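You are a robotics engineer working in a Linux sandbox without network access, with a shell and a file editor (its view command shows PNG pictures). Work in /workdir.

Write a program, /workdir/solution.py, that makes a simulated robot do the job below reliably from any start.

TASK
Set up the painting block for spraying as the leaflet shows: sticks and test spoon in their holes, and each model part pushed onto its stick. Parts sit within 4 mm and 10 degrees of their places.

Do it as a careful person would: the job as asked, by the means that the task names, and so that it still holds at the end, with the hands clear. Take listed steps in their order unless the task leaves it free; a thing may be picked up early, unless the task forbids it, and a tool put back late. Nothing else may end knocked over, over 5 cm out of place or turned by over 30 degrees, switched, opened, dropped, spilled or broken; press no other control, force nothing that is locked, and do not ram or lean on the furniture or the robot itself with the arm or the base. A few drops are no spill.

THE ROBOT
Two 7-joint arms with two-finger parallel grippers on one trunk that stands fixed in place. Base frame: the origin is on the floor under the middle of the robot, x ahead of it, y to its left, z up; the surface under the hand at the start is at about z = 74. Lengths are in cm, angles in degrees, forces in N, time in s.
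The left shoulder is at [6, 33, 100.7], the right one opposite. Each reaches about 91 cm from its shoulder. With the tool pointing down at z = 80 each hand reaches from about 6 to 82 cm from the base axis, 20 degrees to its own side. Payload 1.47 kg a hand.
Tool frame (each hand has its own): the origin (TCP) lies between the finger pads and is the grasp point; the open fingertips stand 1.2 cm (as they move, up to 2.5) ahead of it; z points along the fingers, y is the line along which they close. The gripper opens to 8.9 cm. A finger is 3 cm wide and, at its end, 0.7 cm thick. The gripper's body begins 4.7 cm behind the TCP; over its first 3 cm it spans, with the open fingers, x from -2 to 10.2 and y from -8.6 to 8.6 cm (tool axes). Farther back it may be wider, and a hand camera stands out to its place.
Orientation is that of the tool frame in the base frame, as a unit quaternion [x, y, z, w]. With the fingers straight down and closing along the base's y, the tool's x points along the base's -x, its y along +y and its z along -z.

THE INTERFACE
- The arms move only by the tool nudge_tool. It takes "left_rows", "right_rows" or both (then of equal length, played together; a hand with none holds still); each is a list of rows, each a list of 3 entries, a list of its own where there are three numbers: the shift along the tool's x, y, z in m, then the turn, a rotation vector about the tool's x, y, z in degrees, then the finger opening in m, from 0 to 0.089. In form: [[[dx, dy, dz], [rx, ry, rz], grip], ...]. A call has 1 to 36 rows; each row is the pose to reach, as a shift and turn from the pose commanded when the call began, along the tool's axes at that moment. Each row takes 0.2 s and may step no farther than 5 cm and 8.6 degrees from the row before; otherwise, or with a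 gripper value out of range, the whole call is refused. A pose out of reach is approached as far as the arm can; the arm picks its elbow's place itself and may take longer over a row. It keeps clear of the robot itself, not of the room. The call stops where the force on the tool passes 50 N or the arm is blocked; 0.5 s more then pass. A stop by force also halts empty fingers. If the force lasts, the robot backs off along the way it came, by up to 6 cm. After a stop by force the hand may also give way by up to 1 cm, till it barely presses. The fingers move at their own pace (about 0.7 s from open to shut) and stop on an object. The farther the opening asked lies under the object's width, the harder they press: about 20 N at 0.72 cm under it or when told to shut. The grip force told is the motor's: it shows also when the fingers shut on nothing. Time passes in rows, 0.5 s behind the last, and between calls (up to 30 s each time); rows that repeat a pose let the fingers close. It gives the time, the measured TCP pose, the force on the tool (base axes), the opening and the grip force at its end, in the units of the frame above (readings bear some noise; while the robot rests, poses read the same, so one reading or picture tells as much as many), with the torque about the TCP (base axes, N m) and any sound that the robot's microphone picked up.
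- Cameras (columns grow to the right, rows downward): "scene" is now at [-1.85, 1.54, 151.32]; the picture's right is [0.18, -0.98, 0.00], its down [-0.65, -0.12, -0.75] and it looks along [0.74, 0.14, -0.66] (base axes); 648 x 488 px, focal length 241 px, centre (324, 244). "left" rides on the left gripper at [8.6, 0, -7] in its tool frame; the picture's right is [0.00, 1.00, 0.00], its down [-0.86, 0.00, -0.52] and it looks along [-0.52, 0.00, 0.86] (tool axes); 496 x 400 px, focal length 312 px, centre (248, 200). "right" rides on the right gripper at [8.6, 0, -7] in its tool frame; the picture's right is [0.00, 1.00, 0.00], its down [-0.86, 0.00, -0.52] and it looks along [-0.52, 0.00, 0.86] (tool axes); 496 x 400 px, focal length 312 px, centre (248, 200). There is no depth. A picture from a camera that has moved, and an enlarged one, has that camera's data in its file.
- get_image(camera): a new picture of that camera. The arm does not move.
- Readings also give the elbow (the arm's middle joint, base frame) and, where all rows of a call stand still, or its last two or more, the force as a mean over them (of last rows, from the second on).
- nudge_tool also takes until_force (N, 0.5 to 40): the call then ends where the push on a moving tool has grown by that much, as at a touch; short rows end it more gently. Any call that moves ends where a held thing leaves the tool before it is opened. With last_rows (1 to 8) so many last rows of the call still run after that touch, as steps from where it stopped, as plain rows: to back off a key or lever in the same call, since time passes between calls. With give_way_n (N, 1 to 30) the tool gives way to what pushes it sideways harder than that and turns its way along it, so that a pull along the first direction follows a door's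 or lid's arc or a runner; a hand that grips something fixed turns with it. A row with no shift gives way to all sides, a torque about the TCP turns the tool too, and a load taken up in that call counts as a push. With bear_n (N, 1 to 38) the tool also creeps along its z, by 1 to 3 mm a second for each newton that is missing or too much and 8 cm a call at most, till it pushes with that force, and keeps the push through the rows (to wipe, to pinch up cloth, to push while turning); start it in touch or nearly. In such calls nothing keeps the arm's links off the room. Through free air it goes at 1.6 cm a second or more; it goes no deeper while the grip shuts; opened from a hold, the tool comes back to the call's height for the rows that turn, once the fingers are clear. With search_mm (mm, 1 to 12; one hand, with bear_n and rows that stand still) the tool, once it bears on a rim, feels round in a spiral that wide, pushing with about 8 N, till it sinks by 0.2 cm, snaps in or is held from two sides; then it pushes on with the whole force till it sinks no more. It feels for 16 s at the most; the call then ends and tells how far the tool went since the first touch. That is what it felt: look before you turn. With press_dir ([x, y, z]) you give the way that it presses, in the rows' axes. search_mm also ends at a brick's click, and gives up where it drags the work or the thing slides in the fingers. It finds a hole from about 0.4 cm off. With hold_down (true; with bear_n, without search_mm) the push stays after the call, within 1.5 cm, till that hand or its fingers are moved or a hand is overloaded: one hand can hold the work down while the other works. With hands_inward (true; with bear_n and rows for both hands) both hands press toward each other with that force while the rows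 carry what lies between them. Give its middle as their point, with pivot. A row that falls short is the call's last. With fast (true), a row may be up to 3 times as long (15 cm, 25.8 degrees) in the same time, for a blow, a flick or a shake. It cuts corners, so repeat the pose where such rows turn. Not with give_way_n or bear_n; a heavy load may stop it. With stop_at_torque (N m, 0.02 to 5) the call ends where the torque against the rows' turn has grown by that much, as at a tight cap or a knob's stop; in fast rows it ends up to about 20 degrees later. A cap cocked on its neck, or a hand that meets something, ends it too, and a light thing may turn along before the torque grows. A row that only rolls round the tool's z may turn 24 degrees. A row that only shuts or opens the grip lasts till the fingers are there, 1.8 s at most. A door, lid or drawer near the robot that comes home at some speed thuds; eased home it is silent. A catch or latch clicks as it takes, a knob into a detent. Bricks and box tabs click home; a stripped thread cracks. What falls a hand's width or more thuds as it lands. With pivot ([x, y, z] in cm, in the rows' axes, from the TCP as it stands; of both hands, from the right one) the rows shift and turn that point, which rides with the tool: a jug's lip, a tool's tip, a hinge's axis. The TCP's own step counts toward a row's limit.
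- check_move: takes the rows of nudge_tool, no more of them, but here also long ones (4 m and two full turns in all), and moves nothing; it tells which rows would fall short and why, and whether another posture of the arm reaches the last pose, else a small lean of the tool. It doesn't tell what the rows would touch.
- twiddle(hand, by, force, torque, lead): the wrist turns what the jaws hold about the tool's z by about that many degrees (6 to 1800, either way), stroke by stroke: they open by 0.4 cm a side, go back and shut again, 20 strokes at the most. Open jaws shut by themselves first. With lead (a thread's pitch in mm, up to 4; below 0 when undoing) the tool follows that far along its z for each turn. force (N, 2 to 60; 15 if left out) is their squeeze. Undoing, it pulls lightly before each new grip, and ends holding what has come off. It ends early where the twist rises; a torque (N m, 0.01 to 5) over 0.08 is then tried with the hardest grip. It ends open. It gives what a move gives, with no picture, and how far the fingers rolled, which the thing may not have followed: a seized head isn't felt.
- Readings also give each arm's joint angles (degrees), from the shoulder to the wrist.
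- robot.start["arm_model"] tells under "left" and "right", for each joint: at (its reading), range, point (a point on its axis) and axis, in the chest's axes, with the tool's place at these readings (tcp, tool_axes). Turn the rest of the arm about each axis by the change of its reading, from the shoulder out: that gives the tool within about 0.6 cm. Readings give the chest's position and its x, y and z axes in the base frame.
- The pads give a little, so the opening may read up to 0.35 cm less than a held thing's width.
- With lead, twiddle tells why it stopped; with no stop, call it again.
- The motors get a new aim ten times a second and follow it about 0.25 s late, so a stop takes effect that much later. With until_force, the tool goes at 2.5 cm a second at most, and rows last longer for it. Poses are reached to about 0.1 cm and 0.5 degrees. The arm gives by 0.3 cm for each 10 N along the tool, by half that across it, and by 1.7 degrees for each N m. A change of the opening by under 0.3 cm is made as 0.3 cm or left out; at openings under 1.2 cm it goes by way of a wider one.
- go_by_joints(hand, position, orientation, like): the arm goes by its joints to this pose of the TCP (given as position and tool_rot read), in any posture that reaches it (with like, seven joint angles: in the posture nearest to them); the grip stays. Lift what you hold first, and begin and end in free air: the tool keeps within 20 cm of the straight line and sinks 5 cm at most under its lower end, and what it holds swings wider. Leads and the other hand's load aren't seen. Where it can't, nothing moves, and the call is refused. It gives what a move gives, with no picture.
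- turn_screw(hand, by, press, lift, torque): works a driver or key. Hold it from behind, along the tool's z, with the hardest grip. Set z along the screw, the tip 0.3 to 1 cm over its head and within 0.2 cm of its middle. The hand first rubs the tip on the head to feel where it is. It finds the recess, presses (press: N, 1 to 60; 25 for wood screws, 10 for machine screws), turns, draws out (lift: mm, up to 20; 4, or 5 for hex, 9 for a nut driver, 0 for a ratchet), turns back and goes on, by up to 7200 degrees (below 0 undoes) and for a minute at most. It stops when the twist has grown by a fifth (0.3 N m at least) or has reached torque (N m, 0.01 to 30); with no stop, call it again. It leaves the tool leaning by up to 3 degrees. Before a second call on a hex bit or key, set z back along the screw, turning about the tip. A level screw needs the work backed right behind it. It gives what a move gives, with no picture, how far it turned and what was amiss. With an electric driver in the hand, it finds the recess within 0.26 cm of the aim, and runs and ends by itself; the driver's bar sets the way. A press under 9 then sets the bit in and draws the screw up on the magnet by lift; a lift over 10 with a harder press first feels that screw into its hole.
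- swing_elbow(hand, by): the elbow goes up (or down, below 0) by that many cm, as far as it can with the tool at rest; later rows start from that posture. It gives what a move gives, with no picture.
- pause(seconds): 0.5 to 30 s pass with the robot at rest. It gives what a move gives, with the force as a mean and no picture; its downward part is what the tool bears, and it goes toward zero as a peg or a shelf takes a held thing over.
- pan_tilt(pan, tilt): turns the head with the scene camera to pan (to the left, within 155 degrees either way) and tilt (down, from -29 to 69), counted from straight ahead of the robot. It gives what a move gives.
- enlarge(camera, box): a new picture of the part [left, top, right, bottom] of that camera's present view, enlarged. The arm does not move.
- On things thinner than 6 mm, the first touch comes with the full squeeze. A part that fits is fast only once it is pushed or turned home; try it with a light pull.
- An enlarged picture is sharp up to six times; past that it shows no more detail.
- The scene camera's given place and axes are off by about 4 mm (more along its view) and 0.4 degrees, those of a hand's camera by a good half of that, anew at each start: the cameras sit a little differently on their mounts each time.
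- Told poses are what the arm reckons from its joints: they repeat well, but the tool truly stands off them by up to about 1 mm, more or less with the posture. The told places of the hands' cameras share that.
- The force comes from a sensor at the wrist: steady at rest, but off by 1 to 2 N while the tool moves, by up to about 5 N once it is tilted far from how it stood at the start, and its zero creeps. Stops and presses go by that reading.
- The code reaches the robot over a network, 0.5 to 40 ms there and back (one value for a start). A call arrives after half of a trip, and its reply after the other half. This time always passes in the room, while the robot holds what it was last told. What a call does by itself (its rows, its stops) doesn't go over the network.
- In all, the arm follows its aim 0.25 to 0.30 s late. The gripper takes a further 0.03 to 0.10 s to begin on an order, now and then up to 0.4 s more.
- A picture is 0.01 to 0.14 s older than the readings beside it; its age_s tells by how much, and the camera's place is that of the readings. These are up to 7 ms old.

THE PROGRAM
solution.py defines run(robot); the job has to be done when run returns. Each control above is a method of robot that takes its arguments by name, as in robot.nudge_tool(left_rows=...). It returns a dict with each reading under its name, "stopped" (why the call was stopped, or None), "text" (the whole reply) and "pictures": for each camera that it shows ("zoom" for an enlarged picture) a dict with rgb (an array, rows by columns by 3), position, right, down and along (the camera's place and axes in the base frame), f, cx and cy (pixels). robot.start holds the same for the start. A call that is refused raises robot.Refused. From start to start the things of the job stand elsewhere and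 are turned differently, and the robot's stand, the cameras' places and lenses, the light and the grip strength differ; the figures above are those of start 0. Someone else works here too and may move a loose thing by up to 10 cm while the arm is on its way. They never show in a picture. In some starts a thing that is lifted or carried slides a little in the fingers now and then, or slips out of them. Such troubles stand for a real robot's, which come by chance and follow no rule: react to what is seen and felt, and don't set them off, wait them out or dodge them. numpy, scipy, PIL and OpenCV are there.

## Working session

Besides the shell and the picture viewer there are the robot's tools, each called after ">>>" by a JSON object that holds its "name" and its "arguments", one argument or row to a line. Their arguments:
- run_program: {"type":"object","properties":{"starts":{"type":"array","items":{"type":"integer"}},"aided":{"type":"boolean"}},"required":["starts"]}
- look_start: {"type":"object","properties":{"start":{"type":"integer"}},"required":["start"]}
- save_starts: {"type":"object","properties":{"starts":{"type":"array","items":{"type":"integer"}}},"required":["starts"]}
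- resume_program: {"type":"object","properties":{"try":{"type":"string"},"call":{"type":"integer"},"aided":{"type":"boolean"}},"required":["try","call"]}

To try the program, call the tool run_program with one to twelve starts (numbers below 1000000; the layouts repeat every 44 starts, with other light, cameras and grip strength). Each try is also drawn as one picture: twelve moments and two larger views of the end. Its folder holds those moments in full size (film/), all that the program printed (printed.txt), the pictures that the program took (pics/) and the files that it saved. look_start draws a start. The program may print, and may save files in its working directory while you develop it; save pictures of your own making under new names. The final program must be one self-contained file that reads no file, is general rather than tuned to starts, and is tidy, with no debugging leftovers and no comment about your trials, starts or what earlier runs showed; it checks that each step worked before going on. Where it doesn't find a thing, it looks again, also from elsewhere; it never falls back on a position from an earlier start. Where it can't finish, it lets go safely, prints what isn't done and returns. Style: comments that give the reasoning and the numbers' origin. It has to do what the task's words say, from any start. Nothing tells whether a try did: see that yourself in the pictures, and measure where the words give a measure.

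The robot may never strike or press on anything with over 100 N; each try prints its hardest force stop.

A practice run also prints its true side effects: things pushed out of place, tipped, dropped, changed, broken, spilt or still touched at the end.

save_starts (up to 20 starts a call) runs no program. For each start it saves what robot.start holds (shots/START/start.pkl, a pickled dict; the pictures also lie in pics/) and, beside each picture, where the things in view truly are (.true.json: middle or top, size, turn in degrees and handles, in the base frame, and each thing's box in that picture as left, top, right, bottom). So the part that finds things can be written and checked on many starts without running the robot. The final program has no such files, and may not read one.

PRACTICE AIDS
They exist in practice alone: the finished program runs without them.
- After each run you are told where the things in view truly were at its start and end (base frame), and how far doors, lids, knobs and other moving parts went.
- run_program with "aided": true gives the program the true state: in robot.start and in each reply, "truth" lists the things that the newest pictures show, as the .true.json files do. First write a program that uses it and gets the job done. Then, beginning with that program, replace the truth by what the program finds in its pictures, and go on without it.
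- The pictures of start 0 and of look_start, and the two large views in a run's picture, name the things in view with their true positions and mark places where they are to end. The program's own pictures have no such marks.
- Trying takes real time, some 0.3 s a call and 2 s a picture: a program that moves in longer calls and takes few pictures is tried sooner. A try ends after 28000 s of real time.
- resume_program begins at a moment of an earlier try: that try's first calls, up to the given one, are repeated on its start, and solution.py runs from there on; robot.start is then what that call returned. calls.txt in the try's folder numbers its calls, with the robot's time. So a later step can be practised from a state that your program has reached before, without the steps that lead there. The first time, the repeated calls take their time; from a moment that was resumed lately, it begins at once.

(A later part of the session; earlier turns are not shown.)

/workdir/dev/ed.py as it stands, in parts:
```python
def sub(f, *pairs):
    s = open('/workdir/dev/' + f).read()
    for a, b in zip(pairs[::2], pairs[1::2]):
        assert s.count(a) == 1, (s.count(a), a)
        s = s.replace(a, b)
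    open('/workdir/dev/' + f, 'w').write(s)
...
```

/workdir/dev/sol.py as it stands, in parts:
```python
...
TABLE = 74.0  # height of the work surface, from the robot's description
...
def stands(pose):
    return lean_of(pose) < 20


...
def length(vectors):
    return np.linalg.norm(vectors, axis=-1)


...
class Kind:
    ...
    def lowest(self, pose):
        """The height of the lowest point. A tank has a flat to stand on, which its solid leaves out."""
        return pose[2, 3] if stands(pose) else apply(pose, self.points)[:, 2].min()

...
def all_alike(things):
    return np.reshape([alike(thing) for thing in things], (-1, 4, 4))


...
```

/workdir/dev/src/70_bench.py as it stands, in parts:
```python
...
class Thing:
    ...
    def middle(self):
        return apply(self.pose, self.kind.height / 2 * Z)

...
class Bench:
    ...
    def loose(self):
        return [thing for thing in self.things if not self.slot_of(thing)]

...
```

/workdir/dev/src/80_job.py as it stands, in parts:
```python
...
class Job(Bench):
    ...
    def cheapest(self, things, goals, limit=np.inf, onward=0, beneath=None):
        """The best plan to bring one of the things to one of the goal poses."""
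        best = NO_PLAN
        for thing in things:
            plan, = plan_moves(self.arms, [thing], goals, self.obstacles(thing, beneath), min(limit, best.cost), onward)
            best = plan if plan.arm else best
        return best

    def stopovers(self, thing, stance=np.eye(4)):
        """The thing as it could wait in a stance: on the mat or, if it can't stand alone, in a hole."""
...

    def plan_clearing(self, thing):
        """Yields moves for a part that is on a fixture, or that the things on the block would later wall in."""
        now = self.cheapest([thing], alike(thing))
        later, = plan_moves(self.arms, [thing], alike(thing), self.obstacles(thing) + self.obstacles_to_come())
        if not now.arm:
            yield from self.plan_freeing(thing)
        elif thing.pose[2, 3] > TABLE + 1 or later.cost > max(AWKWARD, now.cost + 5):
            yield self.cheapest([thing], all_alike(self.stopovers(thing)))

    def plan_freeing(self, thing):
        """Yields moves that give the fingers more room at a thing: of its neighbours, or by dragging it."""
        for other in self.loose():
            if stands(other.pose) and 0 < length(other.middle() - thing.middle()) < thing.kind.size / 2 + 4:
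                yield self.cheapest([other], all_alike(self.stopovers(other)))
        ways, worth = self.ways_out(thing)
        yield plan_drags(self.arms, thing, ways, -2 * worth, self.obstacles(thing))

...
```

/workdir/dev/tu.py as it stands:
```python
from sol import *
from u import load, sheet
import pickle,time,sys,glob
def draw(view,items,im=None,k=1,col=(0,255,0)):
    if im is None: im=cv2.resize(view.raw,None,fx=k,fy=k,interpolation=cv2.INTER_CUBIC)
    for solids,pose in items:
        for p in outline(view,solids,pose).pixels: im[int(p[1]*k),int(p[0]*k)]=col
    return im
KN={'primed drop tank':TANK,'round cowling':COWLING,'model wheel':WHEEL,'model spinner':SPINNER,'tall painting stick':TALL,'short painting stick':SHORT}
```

```bash
cd /workdir/dev; cat src/70_bench.py
```

```text
# ----------------------------------------------------------------- the bench

SEEN = .45  # a true match scores 0.6 to 0.85, bare table or another thing mostly under 0.4
HANDY = np.array([50, 0, TABLE])  # both arms reach here with ease
VIEWING = (29, 38)  # distances at which a hand camera takes in the block, and a sixth of the bench


class Thing:
    def __init__(self, kind, pose):
        self.kind, self.pose = kind, pose

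    def middle(self):
        return apply(self.pose, self.kind.height / 2 * Z)

    def bulk(self):
        return apply(self.pose, self.kind.solids[0].middle)


class Fixture:
    """The block or the stand: something flat with holes."""

    def __init__(self, name, solids, top, depth):
        self.name, self.solids, self.top, self.depth = name, solids, top, depth
        self.pose, self.slots = np.eye(4), []

    def heights(self, points):
        """Its height over the table under each of the points."""
        own = apply(inverse(self.pose), points)
        return self.top * np.all(np.abs(own[..., :2]) < self.solids[1].points[:, :2].max(0), axis=-1)

    def move(self, pose):
        for slot in self.slots:
            if slot.thing:
                slot.thing.pose = pose @ inverse(self.pose) @ slot.thing.pose
        self.pose = pose


class Slot:
    """A place for a thing: in a hole of a fixture, or on the stick of the slot `under`."""

    def __init__(self, fixture, kind, hole, ring=None, under=None):
        self.fixture, self.kind, self.hole, self.under = fixture, kind, hole, under
        self.marks = hole_marks(hole, fixture.top, ring)
        self.depth = kind.socket or fixture.depth
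        self.thing = None
        fixture.slots.append(self)

    def __str__(self):
        number = [slot for slot in self.fixture.slots if slot.kind is self.kind].index(self) + 1
        return f'{self.kind.name} {number}'

    def stick(self):
        return self.under and self.under.thing

    def pivot(self):
        """The middle of the hole, about which a stick leans in its play."""
        return shift(apply(self.fixture.pose, [*self.hole, self.fixture.top - self.fixture.depth / 2]))

    def ideal(self):
        """The pose that the leaflet shows. Tanks lie across the block, tails away from the yellow
        row; the spoon has its back to that row."""
        height = self.fixture.top - self.fixture.depth + (self.under.kind.height - self.depth if self.under else 0)
        return self.fixture.pose @ upright(*self.hole, height, 90 if self.kind is TANK else 0)

    def goal(self):
        """The ideal pose, moved to where the top of the stick leans."""
        if not self.stick():
            return self.ideal()
        top = self.under.kind.height * Z
        return shift(apply(self.stick().pose, top) - apply(self.under.ideal(), top)) @ self.ideal()

    def miss(self):
        """How far its thing is off, as a share of the 4 mm and 10 degrees that the task allows."""
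        if not self.thing or self.thing.kind is not self.kind:
            return np.inf
        off = inverse(self.ideal()) @ self.thing.pose
        angle = length(rotvec(off)) if self.kind.keyed else lean_of(off)
        return max(length(self.thing.middle() - Thing(self.kind, self.ideal()).middle()) / .4, angle / 10)


def make_block():
    """The block with its slots in the order of the leaflet's steps 2 to 6."""
    block = Fixture('block', BLOCK, BLOCK_TOP, BLOCK_HOLE_DEPTH)

    def add_row(kind, holes, ring, parts):
        for stick, part in zip([Slot(block, kind, hole, ring) for hole in holes], parts * 2):
            Slot(block, part, stick.hole, under=stick)

    add_row(TALL, RED_HOLES, 'red', (TANK, COWLING))
    Slot(block, SPOON, WHITE_HOLE, 'white')
    add_row(SHORT, YELLOW_HOLES, 'yellow', (WHEEL, SPINNER))
    return block


def make_stand():
    stand = Fixture('stand', STAND, STAND_TOP, STAND_HOLE_DEPTH)
    for kind, hole in STAND_HOLES:
        slot = Slot(stand, kind, hole)
        slot.thing = Thing(kind, slot.ideal())
    return stand


class Bench:
    """What is where, and the looks that keep that up to date."""

    def __init__(self, robot):
        self.robot = robot
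        self.arms = [Arm(robot, 'right'), Arm(robot, 'left')]
        self.fixtures = self.block, self.stand = make_block(), make_stand()
        self.slots = self.stand.slots + self.block.slots
        self.things = [slot.thing for slot in self.stand.slots]
        self.head_mount = np.eye(4)
        self.mat = self.leaflet = self.first_view = None
        self.vain_searches = Counter()

    def slot_of(self, thing):
        return next((slot for slot in self.slots if slot.thing is thing), None)

    def open_slots(self, kind):
        """The empty slots that a kind of thing would go into, whether it belongs there or not."""
        return [slot for slot in self.slots if not slot.thing and (slot.stick() if kind in PARTS else not slot.under)]

    def slot_at(self, kind, pose):
        return next((slot for slot in self.open_slots(kind)
                     if stands(pose) and length(origin(slot.ideal()) - origin(pose)) < slot.depth), None)

    def loose(self):
        return [thing for thing in self.things if not self.slot_of(thing)]

    def unplaced(self, kind):
        placed = [slot.thing for slot in self.block.slots if slot.kind is kind]
        return [thing for thing in self.things if thing.kind is kind and thing not in placed and stands(thing.pose)]

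    def missing(self, kind):
        return sum(slot.kind is kind for slot in self.block.slots) - sum(thing.kind is kind for thing in self.things)

    def take_out(self, thing):
        if self.slot_of(thing):
            self.slot_of(thing).thing = None

    def forget(self, thing):
        self.take_out(thing)
        self.things.remove(thing)

    def bodies(self, *without):
        without += tuple(arm.load for arm in self.arms)
        return ([(fixture.solids[:2], fixture.pose) for fixture in self.fixtures if fixture not in without]
                + [(thing.kind.solids, thing.pose) for thing in self.things if thing not in without])

    def screens(self, *without):
        return self.bodies(*without) + [(LEAFLET, self.leaflet)] + neighbouring_work(self.mat)[:1]

    def obstacles(self, *without):
        return columns(self.bodies(*without) + [leaflet_steps(self.leaflet)] + neighbouring_work(self.mat))

    def obstacles_to_come(self):
        return columns([(slot.kind.solids, slot.ideal()) for slot in self.block.slots if not slot.thing])

    def heights(self, points):
        return sum(fixture.heights(points) for fixture in self.fixtures)

    def surface(self):
        """A grid over all that a thing may lie on, from the bench's edge to the neighbouring work."""
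        points = grid(self.mat[0] + np.array([-21, 34]), self.mat[1] + np.array([-37, 40]))
        return points + self.heights(points)[..., None] * Z

    def free_spots(self, thing):
        """Places on the mat with room round them; first those that both arms reach with ease."""
        cells = np.mgrid[-13:11, -26:25].reshape(2, -1).T
        points = self.mat + np.pad(cells, ((0, 0), (0, 1)))
        gap, room = surroundings(points, self.obstacles(thing) + self.obstacles_to_come(), TABLE)
        worth = np.where(gap > thing.kind.size / 2 + 1, room - length(points - HANDY) / 10, -np.inf)
        spots = []
        while np.isfinite(worth.max()) and len(spots) < 4:
            spots.append(points[worth.argmax()])
            worth[length(points - spots[-1]) < 7] = -np.inf
        return spots

    def ways_out(self, thing):
        """Shifts by which a thing could slide to more room without meeting another or falling off
        what it lies on, and how much each is worth."""
        ways = turn(Z, np.arange(0, 360, 15))[:, None, :3, 0] * np.arange(13)[:, None]
        points = np.linspace(apply(thing.pose, thing.kind.points[::4]), thing.middle(), 5).reshape(-1, 3)
        gap, room = surroundings(points + ways[:, :, None], self.obstacles(thing), thing.kind.lowest(thing.pose))
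        gap, room, ends = gap.min(2), (room + np.minimum(gap, 3)).mean(2), thing.bulk() + 1.3 * ways
        free = (gap > min(gap[0, 0], .3) - .1) & (ends[..., 0] > self.mat[0] - 17)
        free &= self.heights(ends) == self.heights(thing.bulk())
        if thing.kind in (TALL, SHORT):  # the fingertips can roll a stick, but slide along it
            free &= np.abs(ways @ thing.pose[:3, 2]) <= length(ways) / 2
        worth = (room - room[0, 0] - length(ways) / 8) * np.cumprod(free, 1)
        best = np.flatnonzero(worth.max(1) > .5)
        return ways[best, worth[best].argmax(1)], worth[best].max(1)

    def take_turn(self, arm):
        """One arm works at a time."""
        for other in self.arms:
            if other is not arm:
                other.park(self.obstacles())

    # Looking round

    def head_view(self, whole=None, point=None, span=None):
        return take_picture(self.robot, 'scene', self.head_mount, whole, point, span)

    def mat_view(self):
        self.take_turn(None)
        return self.head_view(self.head_view(), self.mat + 2 * X + 2 * Z, 62)

    def observer(self, point):
        """The arm that can look at a point from more sides."""
        return max(self.arms, key=lambda arm: len(arm.viewpoints(point, VIEWING, self.obstacles())[0]))

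    def tour(self, arm, point, stops=3, distances=VIEWING):
        """Takes the open hand to viewpoints that differ in place and turn, and yields at each."""
        self.take_turn(arm)
        poses, cost = arm.viewpoints(point, distances, self.obstacles())
        eyes = origin(poses @ HAND_CAMERA)
        cost += 12 * covered(point, eyes, self.screens(*self.fixtures))
        arm.opening = WIDE
        for _ in range(min(stops, len(poses))):
            best = cost.argmin()
            arm.travel(poses[best], self.obstacles())
            yield
            cost += 6 * ramp(length(rotvec(inverse(poses[best]) @ poses)), 120, 0)
            cost += 6 * ramp(length(eyes - eyes[best]), 20, 0)

    def find_fixtures(self):
        """Finds mat, leaflet, block and stand with the head camera; returns the view of the mat."""
        for pan, tilt in ((10, 50), (25, 42), (-5, 56)):
            self.robot.pan_tilt(pan=pan, tilt=tilt)
            whole = self.head_view()
            mat = find_mat(whole)
            if mat is None:
                continue
            close = self.head_view(whole, mat + 2 * X + 2 * Z, 62)
            (block_score, block), (stand_score, stand) = find_block(close, mat), find_stand(close, mat)
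            if min(block_score, stand_score) > SEEN:
                self.mat, self.leaflet = mat, find_leaflet(whole, mat)
                self.block.move(block)
                self.stand.move(stand)
                return close
        raise Trouble('the block and the stand of sticks are not to be seen')

    def calibrate(self, arm):
        """Looks at the block with the hand turned three ways, to learn how its camera really sits."""
        shots = [(arm.look([]), arm.pose) for _ in self.tour(arm, origin(self.block.pose) + BLOCK_TOP * Z)]
        if not shots:
            raise Trouble(f'the {arm.side} hand cannot get a look at the block')
        correction, block = find_mount(shots, self.block.pose)
        views = [view.moved(view.pose @ correction @ inverse(view.pose)) for view, _ in shots]
        if min(score(view, BLOCK, block) for view in views) < SEEN:
            raise Trouble(f'the {arm.side} hand\'s pictures of the block do not agree')
        arm.mount = arm.mount @ correction
        self.block.move(block)

    def prepare(self):
        """Learns the cameras' errors and where everything stands."""
        for arm in self.arms:
            arm.park()
        close = self.find_fixtures()
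        as_seen = self.block.pose
        for arm in self.arms:
            self.calibrate(arm)
        # The hands have found the block to a mm, and that shows how far off the head camera is.
        first = np.append(close.axes @ (origin(as_seen) - origin(self.block.pose)), np.zeros(3))
        scenes = [(close, BLOCK, lambda state: as_told(close, state) @ self.block.pose)]
        self.head_mount = self.head_mount @ inverse(motion(adjust(scenes, first, (.4, .4, .8, .4, .4, .4), .5)))
        self.take_turn(None)
        self.first_view = view = self.find_fixtures().behind(self.screens())
        spots = [spot for spot in odd_spots(view, self.surface()) if spot[2] < TABLE + 1]
        found = [(value, Thing(kind, pose)) for kind in PARTS
                 for value, pose in find_loose(view, spots, kind, kind.stances[:1])]
        for value, thing in sorted(found, key=lambda item: -item[0]):
            if value > .6 and self.missing(thing.kind) and self.is_new(thing):
                self.things.append(thing)

    def is_new(self, thing):
        """Whether it is clear of all known things; only a part may have a stick's shaft inside it."""
        return all(solid.gap(apply(inverse(other.pose), thing.bulk())) > .3
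                   for other in self.things for solid in other.kind.solids[:1 if thing.kind in PARTS else 2])

    def survey(self):
        """Checks with the head camera that the fixtures and the loose things are where they were."""
        view = self.mat_view()
        for fixture in self.fixtures:
            value, pose = refind(view.behind(self.screens(fixture)), fixture.solids, fixture.pose, 1)
            if value < SEEN:
                value, pose = refind(view, fixture.solids, fixture.pose, 11, 45)
            if value > SEEN:
                fixture.move(pose)
        for thing in self.loose():
            if not self.measure([view], thing):
                self.forget(thing)

    def overviews(self):
        """Yields views with an earlier one to compare them to, if any: the head's view of the bench,
        first for what has changed, then a hand's view of each sixth of it."""
        view = self.mat_view()
        yield view, self.first_view
        yield view, None
        for x, y in ((12, 0), (12, 23), (-10, 23), (-10, 0), (-10, -22), (14, -22)):
            point = self.mat + [x, y, 0]
            arm = self.observer(point)
            for _ in self.tour(arm, point, 1, VIEWING[1:]):
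                yield arm.look([]), None

    def guesses(self, view, spots, kind):
        """Where a view suggests a kind of thing, the likeliest first. Only parts can stand outside a slot."""
        found = find_loose(view, spots, kind, kind.flat_stances[kind not in PARTS:])
        found += find_loose(view, [origin(slot.ideal()) for slot in self.open_slots(kind)], kind, kind.stances[:1])
        # Any straight edge passes for a shaft, so the bulk has to show by itself.
        return [Thing(kind, pose) for value, pose in sorted(found, key=lambda item: -item[0])
                if value > SEEN and score(view, kind.solids[:1], pose) > .15]

    def seek(self):
        """Looks everywhere for whatever is missing."""
        def wanted():
            return [kind for kind in KINDS if self.missing(kind) and self.vain_searches[kind] < 2]

        views, tried = self.overviews(), []
        while wanted():
            view, earlier = next(views, (None, None))
            if view is None:
                self.vain_searches.update(wanted())
                break
            view = view.behind(self.screens())
            spots = odd_spots(view, self.surface(), earlier)
            for kind in wanted():
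                patience = self.missing(kind) + 1
                for guess in self.guesses(view, spots, kind):
                    fresh = all(length(guess.bulk() - other.bulk()) > 3 for other in tried if other.kind is kind)
                    if patience and self.missing(kind) and fresh and self.is_new(guess):
                        tried.append(guess)
                        patience -= 1
                        self.examine(guess)

    # Looking closely

    def examine(self, guess):
        """Finds out from three sides whether a thing is about where it is guessed to be, and how it lies."""
        kind, point = guess.kind, guess.bulk()
        arm = self.observer(point)
        views = [arm.look(self.screens(), point, kind.size + 9) for _ in self.tour(arm, point)]
        if len(views) < 3:
            return
        thing = Thing(kind, find_fallen(views, kind, point))
        seen = np.median([score(view, kind.solids, thing.pose) for view in views]) > SEEN
        if seen and kind.lowest(thing.pose) > TABLE - .4 and self.is_new(thing):
            self.things.append(thing)
            slot = self.slot_at(kind, thing.pose)
            if slot:
                slot.thing = thing
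            for level in () if slot else TABLE + np.array([0, STAND_TOP, BLOCK_TOP]):
                if abs(kind.lowest(thing.pose) - level) < .5:
                    thing.pose = kind.settled(thing.pose, level)

    def check_fixture(self, arm, fixture):
        """Measures a fixture in the arm's present posture, so that the arm's own error drops out."""
        plain = arm.look([])
        view = plain.behind(self.screens(fixture))
        level = shift((TABLE - fixture.pose[2, 3]) * Z) @ fixture.pose
        value, pose = refind(view, fixture.solids, level, .8)
        if value > SEEN:
            fixture.move(pose)
        elif in_sight(outline(view, fixture.solids, level)) > .9:
            raise Trouble(f'the {fixture.name} is no longer where it was')
        return plain

    def check_hole(self, arm, slot):
        fixture = slot.fixture
        view = arm.look(self.screens(fixture), apply(fixture.pose, slot.marks[0].middle), 6)
        pose = fit([view], slot.marks, fixture.pose, (.08, .08, 0, 0, 0, 0), reach=.2)
        if score(view, slot.marks, pose) > SEEN:
            fixture.move(pose)

    def measure(self, views, thing, reach=.6):
        """Refines a thing's pose; returns False if the pictures show that it isn't there."""
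        kind, slot = thing.kind, self.slot_of(thing)
        views = [view.behind(self.screens(thing)) for view in views]
        yaws = (-12, -6, 0, 6, 12) if kind.keyed else (0,)
        rise = .05 if len(views) == 1 else .4  # one picture can't tell a rise from a lean
        if slot is None:
            _, pose = refind(views[0], kind.solids, thing.pose, reach, 0 if kind.on_end(thing.pose) else 6)
        elif slot.under is None:
            leans = [(0, 0, 0, a, b, yaw) for a in np.arange(-3, 3.1, .75) for b in np.arange(-3, 3.1, .75)
                     for yaw in yaws if np.hypot(a, b) < 7 / slot.depth]
            prior = upright(*origin(slot.ideal()), yaw_of(thing.pose))
            pose = best_fit(views, kind.solids, prior, (.06, .06, rise, 1.5, 1.5, 8), slot.pivot(), leans)
        else:
            prior = upright(*origin(slot.ideal()), yaw_of(thing.pose))
            moves = [(x, y, 0, 0, 0, yaw) for x in (-.25, 0, .25) for y in (-.25, 0, .25) for yaw in yaws]
            pose = best_fit(views, kind.solids, prior, (.3, .3, rise, 3, 3, 15), shift(origin(prior) + Z), moves)
        sight = sum(in_sight(outline(view, kind.solids, pose)) for view in views)
        seen = sum(score(view, kind.solids, pose) for view in views) > .33 * max(sight, 1)
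        if seen:
            thing.pose = pose
        return seen or sight < .8

    def locate(self, arm, thing, reach=.6):
        """Measures a thing with the hand camera from where the hand is."""
        if not self.measure([arm.look([], thing.middle(), thing.kind.size + 2 * reach + 1)], thing, reach):
            self.forget(thing)
            raise Trouble(f'the {thing.kind.name} is not where it should be')

    def check_grip(self, arm, *earlier):
        """Measures how the held thing sits in the fingers, which leave it free to slide and turn only
        in the plane of their pads. An earlier picture, with another background, keeps the edges of
        the background from passing for the thing's own. Returns the new picture."""
        kind, pose = arm.load.kind, arm.pose @ arm.grip
        view = arm.look(self.screens(), apply(pose, kind.height / 2 * Z), kind.size + 2)
        del view.hiding[1]  # the load itself
        views = [view] + [old.moved(view.pose @ inverse(old.pose)) for old in earlier]
        # In the shade of the fingers white and grey say nothing.
        solids = [Solid(solid.points, None if solid.tone in ('white', 'grey') else solid.tone) for solid in kind.solids]
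        frame = upright(*apply(pose, arm.hold.point), yaw_of(arm.pose @ turn(Z, 90)) - 90)
        # The camera can't tell how low a stick hangs; that is left to the touch.
        drops, pace = ((-1, -.5, 0, .4), 4) if kind in PARTS else ((0,), 1.5)
        near = [(x, 0, 0, 0, a, 0) for x in (-.3, 0, .3) for a in (-3, -1.5, 0, 1.5, 3)]
        far = [(x, 0, z, 0, a, 0) for x in (-.7, -.35, 0, .35, .7) for z in drops for a in np.arange(-12, 13, pace)]
        kept = best_fit(views, solids, pose, (.15, .06, .05, .6, 2, 2), frame, near)
        slid = best_fit(views, solids, pose, (.3, .06, .05 + np.std(drops) / 2, .6, 6, 2), frame, far)
        if evidence(views, solids, slid) > evidence(views, solids, kept) + .05:
            kept = slid
        arm.grip = inverse(arm.pose) @ kept
        return view

    def go_over(self, arm, pose, solids, target, hiding):
        """Goes over the work near a pose, to where the hand camera sees most of a target."""
        across = pose[:3, 1] * [1, 1, 0]
        steps = np.array([a * across + b * np.cross(across, Z) for a in (0, -5, 5, -8, 8) for b in (0, -4, 4)])
        poses = shift(steps) @ arm.overhead(pose)
        seen = np.array([outline(arm.camera(pose, hiding), solids, target).seen for pose in poses])
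        cost = arm.effort(poses, arm.width, self.obstacles()) / 30 + length(steps) / 60 - seen
        arm.travel(poses[cost.argmin()], self.obstacles())

    def inspect(self):
        """Measures from three sides how everything sits on the block."""
        point = origin(self.block.pose) + 8 * Z
        arm = self.observer(point)
        views = [self.check_fixture(arm, self.block).moved(inverse(self.block.pose)) for _ in self.tour(arm, point)]
        views = [view.moved(self.block.pose) for view in views]
        topped = [slot.under for slot in self.block.slots if slot.thing]
        for slot in self.block.slots:
            if slot.thing and slot not in topped and not self.measure(views, slot.thing):
                self.forget(slot.thing)
```

```bash
cd /workdir/dev; cat ed.py; cat build.sh; cat wrap.py; cat sm.sh; cat t7.py
```

```text
def sub(f, *pairs):
    s = open('/workdir/dev/' + f).read()
    for a, b in zip(pairs[::2], pairs[1::2]):
        assert s.count(a) == 1, (s.count(a), a)
        s = s.replace(a, b)
    open('/workdir/dev/' + f, 'w').write(s)
def between(f, a, b, new):
    s = open('/workdir/dev/' + f).read()
    assert s.count(a) == 1, a
    i = s.index(a); j = s.index(b, i + 1) if b else len(s)
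    open('/workdir/dev/' + f, 'w').write(s[:i] + new + s[j:])
#!/bin/bash
# build.sh [extra files...]
cd /workdir; cat dev/src/*.py > dev/sol.py; cat dev/sol.py "$@" > solution.py; python3 -m py_compile solution.py


# ======================= development wrapper
import pickle as _pk, time as _tm, traceback as _tb
np.set_printoptions(precision=2, suppress=True, linewidth=220)
_S = dict(n=0, pic=0, truth=[], t=0, log=[], view=None, all={})
_NAMES = {'tall stick': 'tall', 'short stick': 'short', 'test spoon': 'spoon', 'drop tank': 'tank', 'cowling': 'cowling', 'wheel': 'wheel', 'spinner': 'spinner'}
_print = print; _T0 = _tm.time(); _CAP = 3900
def print(*a): _print('[%d %.0fs]' % (_S['n'], _S['t']), *a)
class _Spy:
    def __init__(s, r): s.r = r; s.start = r.start; s.Refused = r.Refused
    def __getattr__(s, name):
        def call(**kw):
            _S['n'] += 1
            if _tm.time() - _T0 > _CAP: raise RuntimeError('time cap')
            try: r = getattr(s.r, name)(**kw)
            except s.r.Refused as e:
                print('REFUSED', name, e); raise
            if name in ('get_image', 'enlarge'): _S['pic'] += 1; _S['truth'] = r.get('truth') or []
            else:
                ex = [l for l in r['text'].split('\n') if l and not l.startswith(('left_', 'right_', 'time_s', 'chest', 'head pan', 'left joints', 'right joints'))]
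                h = 'left' if 'left_rows' in kw or kw.get('hand') == 'left' else 'right'
                _S['log'].append(dict(tag='move', n=_S['n'], name=name, h=h, kw=kw, r={k: v for k, v in r.items() if k.startswith(h) or k in ('stopped', 'time_s')}, ex=ex))
                ex = [l for l in ex if 'changed by as much' not in l]
                if ex: print('   >>', name, ' | '.join(ex)[:300], 'F', r.get(h + '_force'), 'w', r.get(h + '_gripper_width'))
            _S['t'] = r.get('time_s', _S['t'])
            return r
        return call
_take = take_picture
def take_picture(*a, **k):
    v = _take(*a, **k); v.index = _S['pic'] - 1; _S['view'] = v
    _S['log'].append(dict(tag='pic', n=_S['n'], view=_dump(v), truth=_S['truth'])); return v
_mv = View.moved
def _moved(self, change):
    v = _mv(self, change); v.index = self.index; return v
View.moved = _moved
def _dump(v): return dict(index=v.index, pose=v.pose, f=v.f, centre=v.centre, hiding=[([s.points for s in S], p) for S, p in v.hiding])
def _true(kind, pose):
    c = apply(pose, {'cowling': 1.15, 'wheel': .75, 'drop tank': 1.1}.get(kind.name, kind.height / 2) * Z); ts = [t for t in _S['truth'] if _NAMES[kind.name] in t['name']]
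    if not ts: return ''
    t = min(ts, key=lambda t: length(c - t['centre']))
    return 'err %s tilt %.1f/%s%s' % (c - t['centre'], lean_of(pose), t['tilt'], '' if not kind.keyed else ' yaw %.1f' % wrap(yaw_of(pose) - t['yaw']))
_fit = fit
def fit(views, solids, pose, spread, frame=None, prior=None, reach=.3):
    out = _fit(views, solids, pose, spread, frame, prior, reach)
    who = _tb.extract_stack(limit=2)[0].name
    if who not in ('find_loose', 'best_fit', 'find_fallen', '<listcomp>') and hasattr(views[0], 'index'):
        _S['sc'] = score(views[0], solids, out)
        _S['log'].append(dict(tag='fit', who=who, n=_S['n'], views=[_dump(v) for v in views], solids=[(s.points, s.tone) for s in solids], pose=pose, spread=spread, frame=frame, prior=prior, reach=reach, out=out, truth=_S['truth']))
    return out
_bf = best_fit
def best_fit(views, solids, prior, spread, frame, starts):
    out = _bf(views, solids, prior, spread, frame, starts)
    _S['sc'] = score(views[0], solids, out)
    _S['log'].append(dict(tag='fit', who=_tb.extract_stack(limit=2)[0].name, n=_S['n'], views=[_dump(v) for v in views], solids=[(s.points, s.tone) for s in solids], pose=prior, spread=spread, frame=frame, prior=prior, starts=starts, out=out, truth=_S['truth']))
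    return out
_ff = find_fallen
def find_fallen(views, kind, point):
    out = _ff(views, kind, point)
    print('EXAMINE', kind.name, point, '->', apply(out, kind.solids[0].middle), 'up', out[2, :3], ['%.2f' % score(v, kind.solids, out) for v in views], _true(kind, out))
    _S['log'].append(dict(tag='fit', who='fallen', kind=kind.name, point=point, n=_S['n'], views=[_dump(v) for v in views], solids=[(s.points, s.tone) for s in kind.solids], pose=out, out=out, truth=_S['truth']))
    return out
def _after(cls, name, say):
    f = getattr(cls, name)
    def g(self, *a, **k):
        old = {arm: arm.grip for arm in getattr(self, 'arms', [])}
        r = f(self, *a, **k); _S['old'] = old; say(self, r, *a); return r
    setattr(cls, name, g)
def _before(cls, name, say):
    f = getattr(cls, name)
    def g(self, *a, **k):
        say(self, *a); return f(self, *a, **k)
    setattr(cls, name, g)
def _blk(j):
    ts = [t for t in _S['truth'] if t['name'] == 'painting block']
    return 'block %s %.2f' % (origin(j.block.pose), yaw_of(j.block.pose)) + (' true %s %s' % (ts[0]['centre'][:2], ts[0]['yaw']) if ts else '')
_after(Bench, 'calibrate', lambda j, r, arm: print('mount', arm.side, origin(arm.mount), rotvec(arm.mount), _blk(j)))
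def _state(j):
    _S['log'].append(dict(tag='state', n=_S['n'], mat=j.mat, leaflet=j.leaflet, head=j.head_mount, fixtures=[f.pose for f in j.fixtures], mounts=[a.mount for a in j.arms], parked=[a.parked for a in j.arms],
        things=[(t.kind.name, t.pose, j.slots.index(j.slot_of(t)) if j.slot_of(t) else None) for t in j.things]))
def _sv(j, r, *a):
    _S['job'] = j; _state(j)
    print('survey', [(t.kind.name[:5], *np.round(origin(t.pose)[:2], 1).tolist(), round(lean_of(t.pose))) for t in j.loose()])
    print('TRUE', [(t['name'].split()[-1][:5], *t['centre'], t['tilt']) for t in _S['truth'] if t['centre'][2] < 78 or t['tilt'] > 8])
_after(Bench, 'survey', _sv)
_after(Bench, 'prepare', _sv)
def _ms(j, r, views, th, *a):
    s = j.slot_of(th)
    print('  locate' if len(views) == 1 else '  inspect', th.kind.name, r, '%.2f' % _S['sc'], _true(th.kind, th.pose),
          *(('off', th.middle() - Thing(th.kind, s.ideal()).middle(), '%.1f' % wrap(yaw_of(th.pose) - yaw_of(s.ideal())) if th.kind.keyed else '', 'miss %.2f' % s.miss()) if s and s.fixture is j.block else ()))
_after(Bench, 'measure', _ms)
def _sg(j, r, arm, *a):
    k = arm.load.kind; d = arm.grip @ inverse(_S['old'][arm]); print('  grip %.2f' % _S['sc'], 'w', arm.width, 'd', apply(arm.grip, arm.hold.point) - apply(_S['old'][arm], arm.hold.point), rotvec(d), _true(k, arm.pose @ arm.grip))
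_after(Bench, 'check_grip', _sg)
_after(Bench, 'check_fixture', lambda j, r, arm, f: print('  fixture %.2f' % _S['sc'], _blk(j) if f is j.block else ('stand %s %.2f' % (origin(f.pose), yaw_of(f.pose)))))
_after(Bench, 'check_hole', lambda j, r, arm, slot: print('  hole %.2f' % _S['sc'], origin(slot.fixture.pose)))
def _pick(j, plan):
    _state(j)
    goal = plan.place @ inverse(plan.pick) @ plan.thing.pose; slot = j.slot_at(plan.thing.kind, goal)
    print('PICK', plan.thing.kind.name, origin(plan.thing.pose), 'lean %.0f' % lean_of(plan.thing.pose), plan.arm.side, 'cost %.1f tilt %.0f w %.1f' % (plan.cost, np.degrees(np.arcsin(-plan.pick[2, 0])), plan.hold.width), '->', (slot.fixture.name, str(slot)) if slot else ('TABLE', origin(goal), round(lean_of(goal))), 'cpu %.0f' % _tm.process_time())
_before(Job, 'grasp', _pick)
_before(Job, 'drag', lambda j, p: (_state(j), print('DRAG', p.thing.kind.name, p.thing.bulk(), 'by', origin(p.place) - origin(p.pick), p.arm.side, 'tip', apply(p.pick, TIP * Z) - p.thing.bulk(), 'x', p.pick[:3, 0])))
_before(Bench, 'seek', lambda j: [print('SEEK', k.name) for k in KINDS if j.missing(k)])
_line = Arm.line
def _ln(self, target, pace=ROW_SHIFT, until_force=None):
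    r = _line(self, target, pace, until_force)
    if until_force and (r or self.load): print('  touch', r, 'left', origin(self.pose) - origin(target), 'F', self.force, 'load z %.2f' % (self.pose @ self.grip)[2, 3] if self.load else '')
    return r
Arm.line = _ln
_run = run
def run(robot):
    t = _tm.time(); c = _tm.process_time()
    try: _run(_Spy(robot))
    except Exception: _print(_tb.format_exc())
    _pk.dump(_S['log'], open('log.pkl', 'wb'))
    _print(' ' * 5000 + '\n' + 'real %.0f cpu %.0f calls %d pics %d' % (_tm.time() - t, _tm.process_time() - c, _S['n'], _S['pic']))
#!/bin/bash
# sm.sh run : troubles only
grep -vE '^\[[0-9]+ [0-9]+s\]   (locate|grip|fixture|hole|touch|inspect)|mount (right|left)|TRUE|survey|^ *$' /workdir/runs/$1/printed.txt | grep -vE '>> nudge_tool (stopped: )?.*(touch|push).*F' | grep -vE 'PICK.*lean [0-9] .*cost [0-8]\..*block|heard: thud F' | sed -e 's/array//; s/  */ /g' | cut -c1-${2:-200}
from tu import *
import json
class R: Refused=KeyError
def truth(s):
    out={}
    for f in glob.glob(f'../shots/{s}/pics/*.true.json'):
        j=json.load(open(f))
        for t in (j if isinstance(j,list) else j.get('things',[])): out[(t['name'],tuple(t['centre']))]=t
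    o=[]
    for t in out.values():
        if all(length(np.array(t['centre'])-u['centre'])>1 for u in o): o.append(t)
    return o
class Dry(Job):
    def prepare(s): pass
    def survey(s): pass
    def seek(s): pass
    def inspect(s,*a): raise StopIteration
    def take_turn(s,arm):
        for a in s.arms: a.parked=a is not arm
    def drag(s,p): s.carry(p)
    def carry(s,p):
        if not p.hold:
            w=origin(p.place)-origin(p.pick); s.out.append('DRAG%s:%.0f%s%.0f'%(np.round(w[:2],1),p.cost,p.arm.side[0],np.degrees(np.arcsin(-p.pick[2,0])))); p.thing.pose=shift(w)@p.thing.pose; return
        k=p.thing.kind; s.take_turn(p.arm); pose=p.place@inverse(p.pick)@p.thing.pose; s.take_out(p.thing); slot=s.slot_at(k,pose)
        s.out.append('%s%s%s:%.0f%s%.0f%s'%('' if slot in s.block.slots else 'RELAY-',k.name[:2],str(slot)[-1] if slot else '@%.0f'%lean_of(pose),p.cost,p.arm.side[0],np.degrees(np.arcsin(-p.pick[2,0])),'h%d'%[h is p.hold for h in k.holds].index(True) if p.hold is not k.holds[0] else ''))
        if lean_of(pose)<30: pose=upright(*origin(pose)[:2],pose[2,3] if slot else TABLE,yaw_of(pose))
        p.thing.pose=pose
        if not stands(pose) and not k.keyed and not k.on_end(pose): p.thing.pose=pose @ turn(Z, np.degrees(np.arctan2(-pose[2, 1], -pose[2, 0])))
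        if slot: slot.thing=p.thing
def make(s):
    r=R(); r.start=pickle.load(open(f'../shots/{s}/start.pkl','rb')); j=Dry(r); j.out=[]
    tr=truth(s); full=View.of(r.start['pictures']['scene']); j.mat=find_mat(full)
    tb=[x for x in tr if x['name']=='painting block']; st=[x for x in tr if 'stick' in x['name']]
    if j.mat is None or not tb: return None
    j.leaflet=find_leaflet(full,j.mat); j.block.move(upright(*tb[0]['centre'][:2],TABLE,tb[0]['yaw']))
    j.stand.move(upright(*np.mean([x['centre'][:2] for x in st],0),TABLE,st[0]['yaw']))
    j.things+=[Thing(KN[t['name']],upright(*t['centre'][:2],TABLE,t['yaw'])) for t in tr if t['name'] in KN and 'stick' not in t['name']]
    return j
if __name__=='__main__':
  for s in map(int,sys.argv[1:]):
    j=make(s); t0=time.time()
    try: j and j.work()
    except StopIteration: pass
    if j: print(s,*j.out,'t%.0f'%(time.time()-t0),flush=True)
```

```bash
cd /workdir/dev; cat > /tmp/e.py <<'EOF'
import sys; sys.path.insert(0,'/workdir/dev')
from ed import *
sub('src/80_job.py',
'''    def plan_clearing(self, thing):''',
'''    def plan_aside(self, part, point, distance):
        """The best plan to set a standing part down more than `distance` from a point."""
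        waits = [wait for wait in self.stopovers(part) if length(wait.middle() - point) > distance]
        return self.cheapest([part], all_alike(waits))

    def plan_clearing(self, thing):''',
'''            yield self.cheapest([thing], all_alike(self.stopovers(thing)))
''','''            yield self.plan_aside(thing, thing.middle(), 2)
''',
'''        for other in self.loose():
            if stands(other.pose) and 0 < length(other.middle() - thing.middle()) < thing.kind.size / 2 + 4:
                yield self.cheapest([other], all_alike(self.stopovers(other)))
''','''        near = thing.kind.size / 2 + 4
        for other in self.loose():
            if other is not thing and stands(other.pose) and length(other.middle() - thing.middle()) < near:
                yield self.plan_aside(other, thing.middle(), near + 1)
''')
sub('src/70_bench.py','kind.lowest(thing.pose) > TABLE - .4 and','kind.lowest(thing.pose) > TABLE - .5 and')
EOF
python3 /tmp/e.py && ./build.sh dev/wrap.py; ls ../shots; export OMP_NUM_THREADS=1; (timeout 560 python3 t7.py 0 1 2 3 4 5 6 7 8 9 > /tmp/a.txt 2>&1 & timeout 560 python3 t7.py 10 11 12 13 14 15 16 17 18 19 > /tmp/b.txt 2>&1; wait); cat /tmp/a.txt /tmp/b.txt
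```

```text
0
1
10
11
12
13
14
15
16
17
18
19
2
3
4
5
6
7
8
9
0 ta1:0l-0 ta2:0l-0 ta3:0l-0 ta4:0l-0 dr1:1l10 co1:0l-0 dr2:2l5 co2:3r-32 te1:2l-0 sh1:2l-0 sh2:1l10 sh3:1l5 sh4:1l10 wh1:0l-0 sp1:1l5 wh2:1l-0 sp2:1l-0 t28
1 ta1:0l-10 ta2:0l-0 ta3:0l-0 ta4:0l-0 dr1:2l-26 co1:0l-15 dr2:20r-20h1 te1:1l-0 sh1:1l5 sh2:1l10 sh3:1l5 sh4:1l10 wh1:0l-5 sp1:1l-5 wh2:1l-0 sp2:1l-10 t34
2 RELAY-wh@0:0l-10 ta1:0l-0 ta2:0l-0 ta3:0l-0 ta4:0l-0 dr1:0l-0 co1:0l-0 dr2:1l-0 te1:0l-0 sh1:2l-5 sh2:1l-15 sh3:2l-5 sh4:1l-10 wh1:0l-5 sp1:1l-5 wh2:1l-0 sp2:1l10 t33
3 RELAY-sp@0:0l-10 ta1:0l-0 ta2:0l-0 ta3:0l-0 ta4:0l-0 dr1:0l-0 co1:0l-0 dr2:4r-32 te1:1l-0 sh1:2l-5 sh2:1l-15 sh3:2l-5 sh4:1l-10 wh1:0l-5 sp1:1l-5 wh2:1l-0 sp2:1l-5 t32
4 ta1:0l-0 ta2:0l-0 ta3:0l-0 ta4:0l-0 dr1:0l-0 co1:0l-5 dr2:2r-15 te1:1l-0 sh1:2l5 sh2:1l10 sh3:1l5 sh4:1l10 wh1:0l5 sp1:1l5 wh2:1l-5 sp2:1l-5 t25
5 ta1:0l-10 ta2:1l-15 ta3:0l-15 ta4:1l-20 dr1:1l-20 co1:1l-15 RELAY-dr@0:8r-26 dr2:2l-15 te1:5l-32 sh1:2l-5 sh2:1l-15 sh3:2l-5 sh4:1l-10 wh1:0l-5 sp1:1l-5 wh2:1l-0 sp2:1l-5 t26
6 ta1:0l-0 ta2:0l-5 ta3:0l-10 ta4:1l-15 dr1:0l-0 co1:0l-5 dr2:14r-56h1 te1:2r-26 sh1:2r-10 sh2:1r-20 sh3:2l-5 sh4:1l-10 wh1:0l-5 sp1:1l-5 wh2:1r-5 sp2:1r-5 t34
7 RELAY-dr@0:9r10h3 ta1:1l-0 ta2:0l-0 ta3:0l-0 ta4:1l10 dr1:0l5 co1:0l5 dr2:1l-5 te1:0l10 sh1:2l-5 sh2:2r-20 sh3:3l10 sh4:1l16 wh1:0l-5 sp1:1l-5 wh2:1l-0 sp2:1l10 t54
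8 ta1:1l-15 ta2:0l-10 ta3:0l-5 ta4:0l-0 dr1:1r-0 co1:0r-5 dr2:4r-26 te1:1l-0 sh1:14r-15h2 RELAY-sh1:18l-0 sh2:14r-15h2 sh3:11l-10h2 sh4:2l-10h2 wh1:2r-10 sp1:6r-15 wh2:6r-20 sp2:2l-10 t83
9 ta1:0l-15 ta2:0l-5 ta3:0l-0 ta4:0l-0 dr1:4l24 co1:0l-5 dr2:1l-10 te1:0l-0 sh1:2l-15 sh2:1l10 sh3:2l5 sh4:1l10 wh1:4l32 sp1:1l5 wh2:1l-0 sp2:1l-10 t26
10 RELAY-dr@0:12r24 ta1:1l-5 ta2:0l-10 ta3:0l-15 ta4:1l-20 dr1:0l-5 co1:1l-20 RELAY-dr@0:6r-15 dr2:2l-20 te1:4l-32 sh1:2l-5 sh2:1l-15 sh3:2l-5 sh4:1l-15 wh1:0l-5 sp1:1l-5 wh2:1l-5 sp2:1r-10 t42
11 ta1:0l-10 ta2:1l-10 ta3:0l-10 ta4:1l-20 dr1:0l-0 co1:1l-15 RELAY-dr@0:15r-40 dr2:3l10 te1:5l-26 sh1:1l5 sh2:1l10 sh3:2l5 sh4:4l-20h2 wh1:0l-5 sp1:3l-32 wh2:2l-20 sp2:9r-56 t33
12 ta1:0l-0 ta2:0l-0 ta3:0l-0 ta4:0l-0 dr1:0l-0 co1:0l-5 dr2:1r-0 te1:1l-0 sh1:1l5 sh2:1l10 sh3:2l5 sh4:1l10 wh1:2r16 sp1:1r5 wh2:6l24 sp2:1l-15 t24
13 ta1:0l-0 ta2:0l-0 ta3:0l-0 ta4:0l-5 dr1:0l-5 co1:0l-0 dr2:3r-26 te1:1l-5 sh1:2l-5 sh2:1l-15 sh3:2l-5 sh4:1l-10 wh1:0l-5 sp1:1l-5 wh2:3r24 sp2:1r10 t27
14 ta1:0l-0 ta2:0l-0 ta3:0l-0 ta4:0l-0 dr1:0l10 co1:0l5 dr2:3r32 te1:1l-0 sh1:2l-5 sh2:1l-15 sh3:2l-5 sh4:1l-10 wh1:0l-5 sp1:1l-5 wh2:1l-10 sp2:1l10 t28
15 ta1:0l-5 ta2:0l-5 ta3:0l-10 ta4:1l-15 dr1:1l-15 co1:0l-10 te1:2l-20 sh1:2l-5 sh2:0l-10 sh3:0l-0 sh4:0l-0 wh1:1l-5 sp1:1l-0 wh2:2r-20 sp2:1r-10 t38
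16 ta1:0l-15 ta2:0l-5 ta3:0l-0 ta4:0l-0 dr1:4l-15 co1:0l-5 dr2:1l-0 te1:0l-0 sh1:3l16 sh2:1l10 sh3:2l5 sh4:1l10 wh1:6l-26 sp1:1l-5 wh2:1l-0 sp2:1l-10 t24
17 ta1:0l-0 ta2:0l-0 ta3:0l-0 ta4:0l-0 dr1:0l5 co1:0l-0 dr2:1l-0 co2:2l24 te1:1l-0 sh1:2l5 sh2:1l10 sh3:1l5 sh4:1l10 wh1:0l5 sp1:1l5 wh2:1l-0 sp2:1l-0 t24
18 ta1:0l-0 ta2:0l-0 ta3:0l-0 ta4:0l-0 dr1:0l-0 co1:0l5 dr2:1l-0 te1:0l-5 sh1:2l5 sh2:1l10 sh3:1l5 sh4:1l5 wh1:1r-5 sp1:1r-5 wh2:1r-15 sp2:3r-26 t26
19 RELAY-dr@0:1l-20 ta1:0l-0 ta2:0l-0 ta3:0l-0 ta4:0l-0 dr1:0l-0 co1:0l-0 dr2:2r-10 te1:1l-0 sh1:2l-5 sh2:1l-15 sh3:2l-5 sh4:1l-10 wh1:0l-5 sp1:1l-5 wh2:1r-0 sp2:10l-48 t48
```

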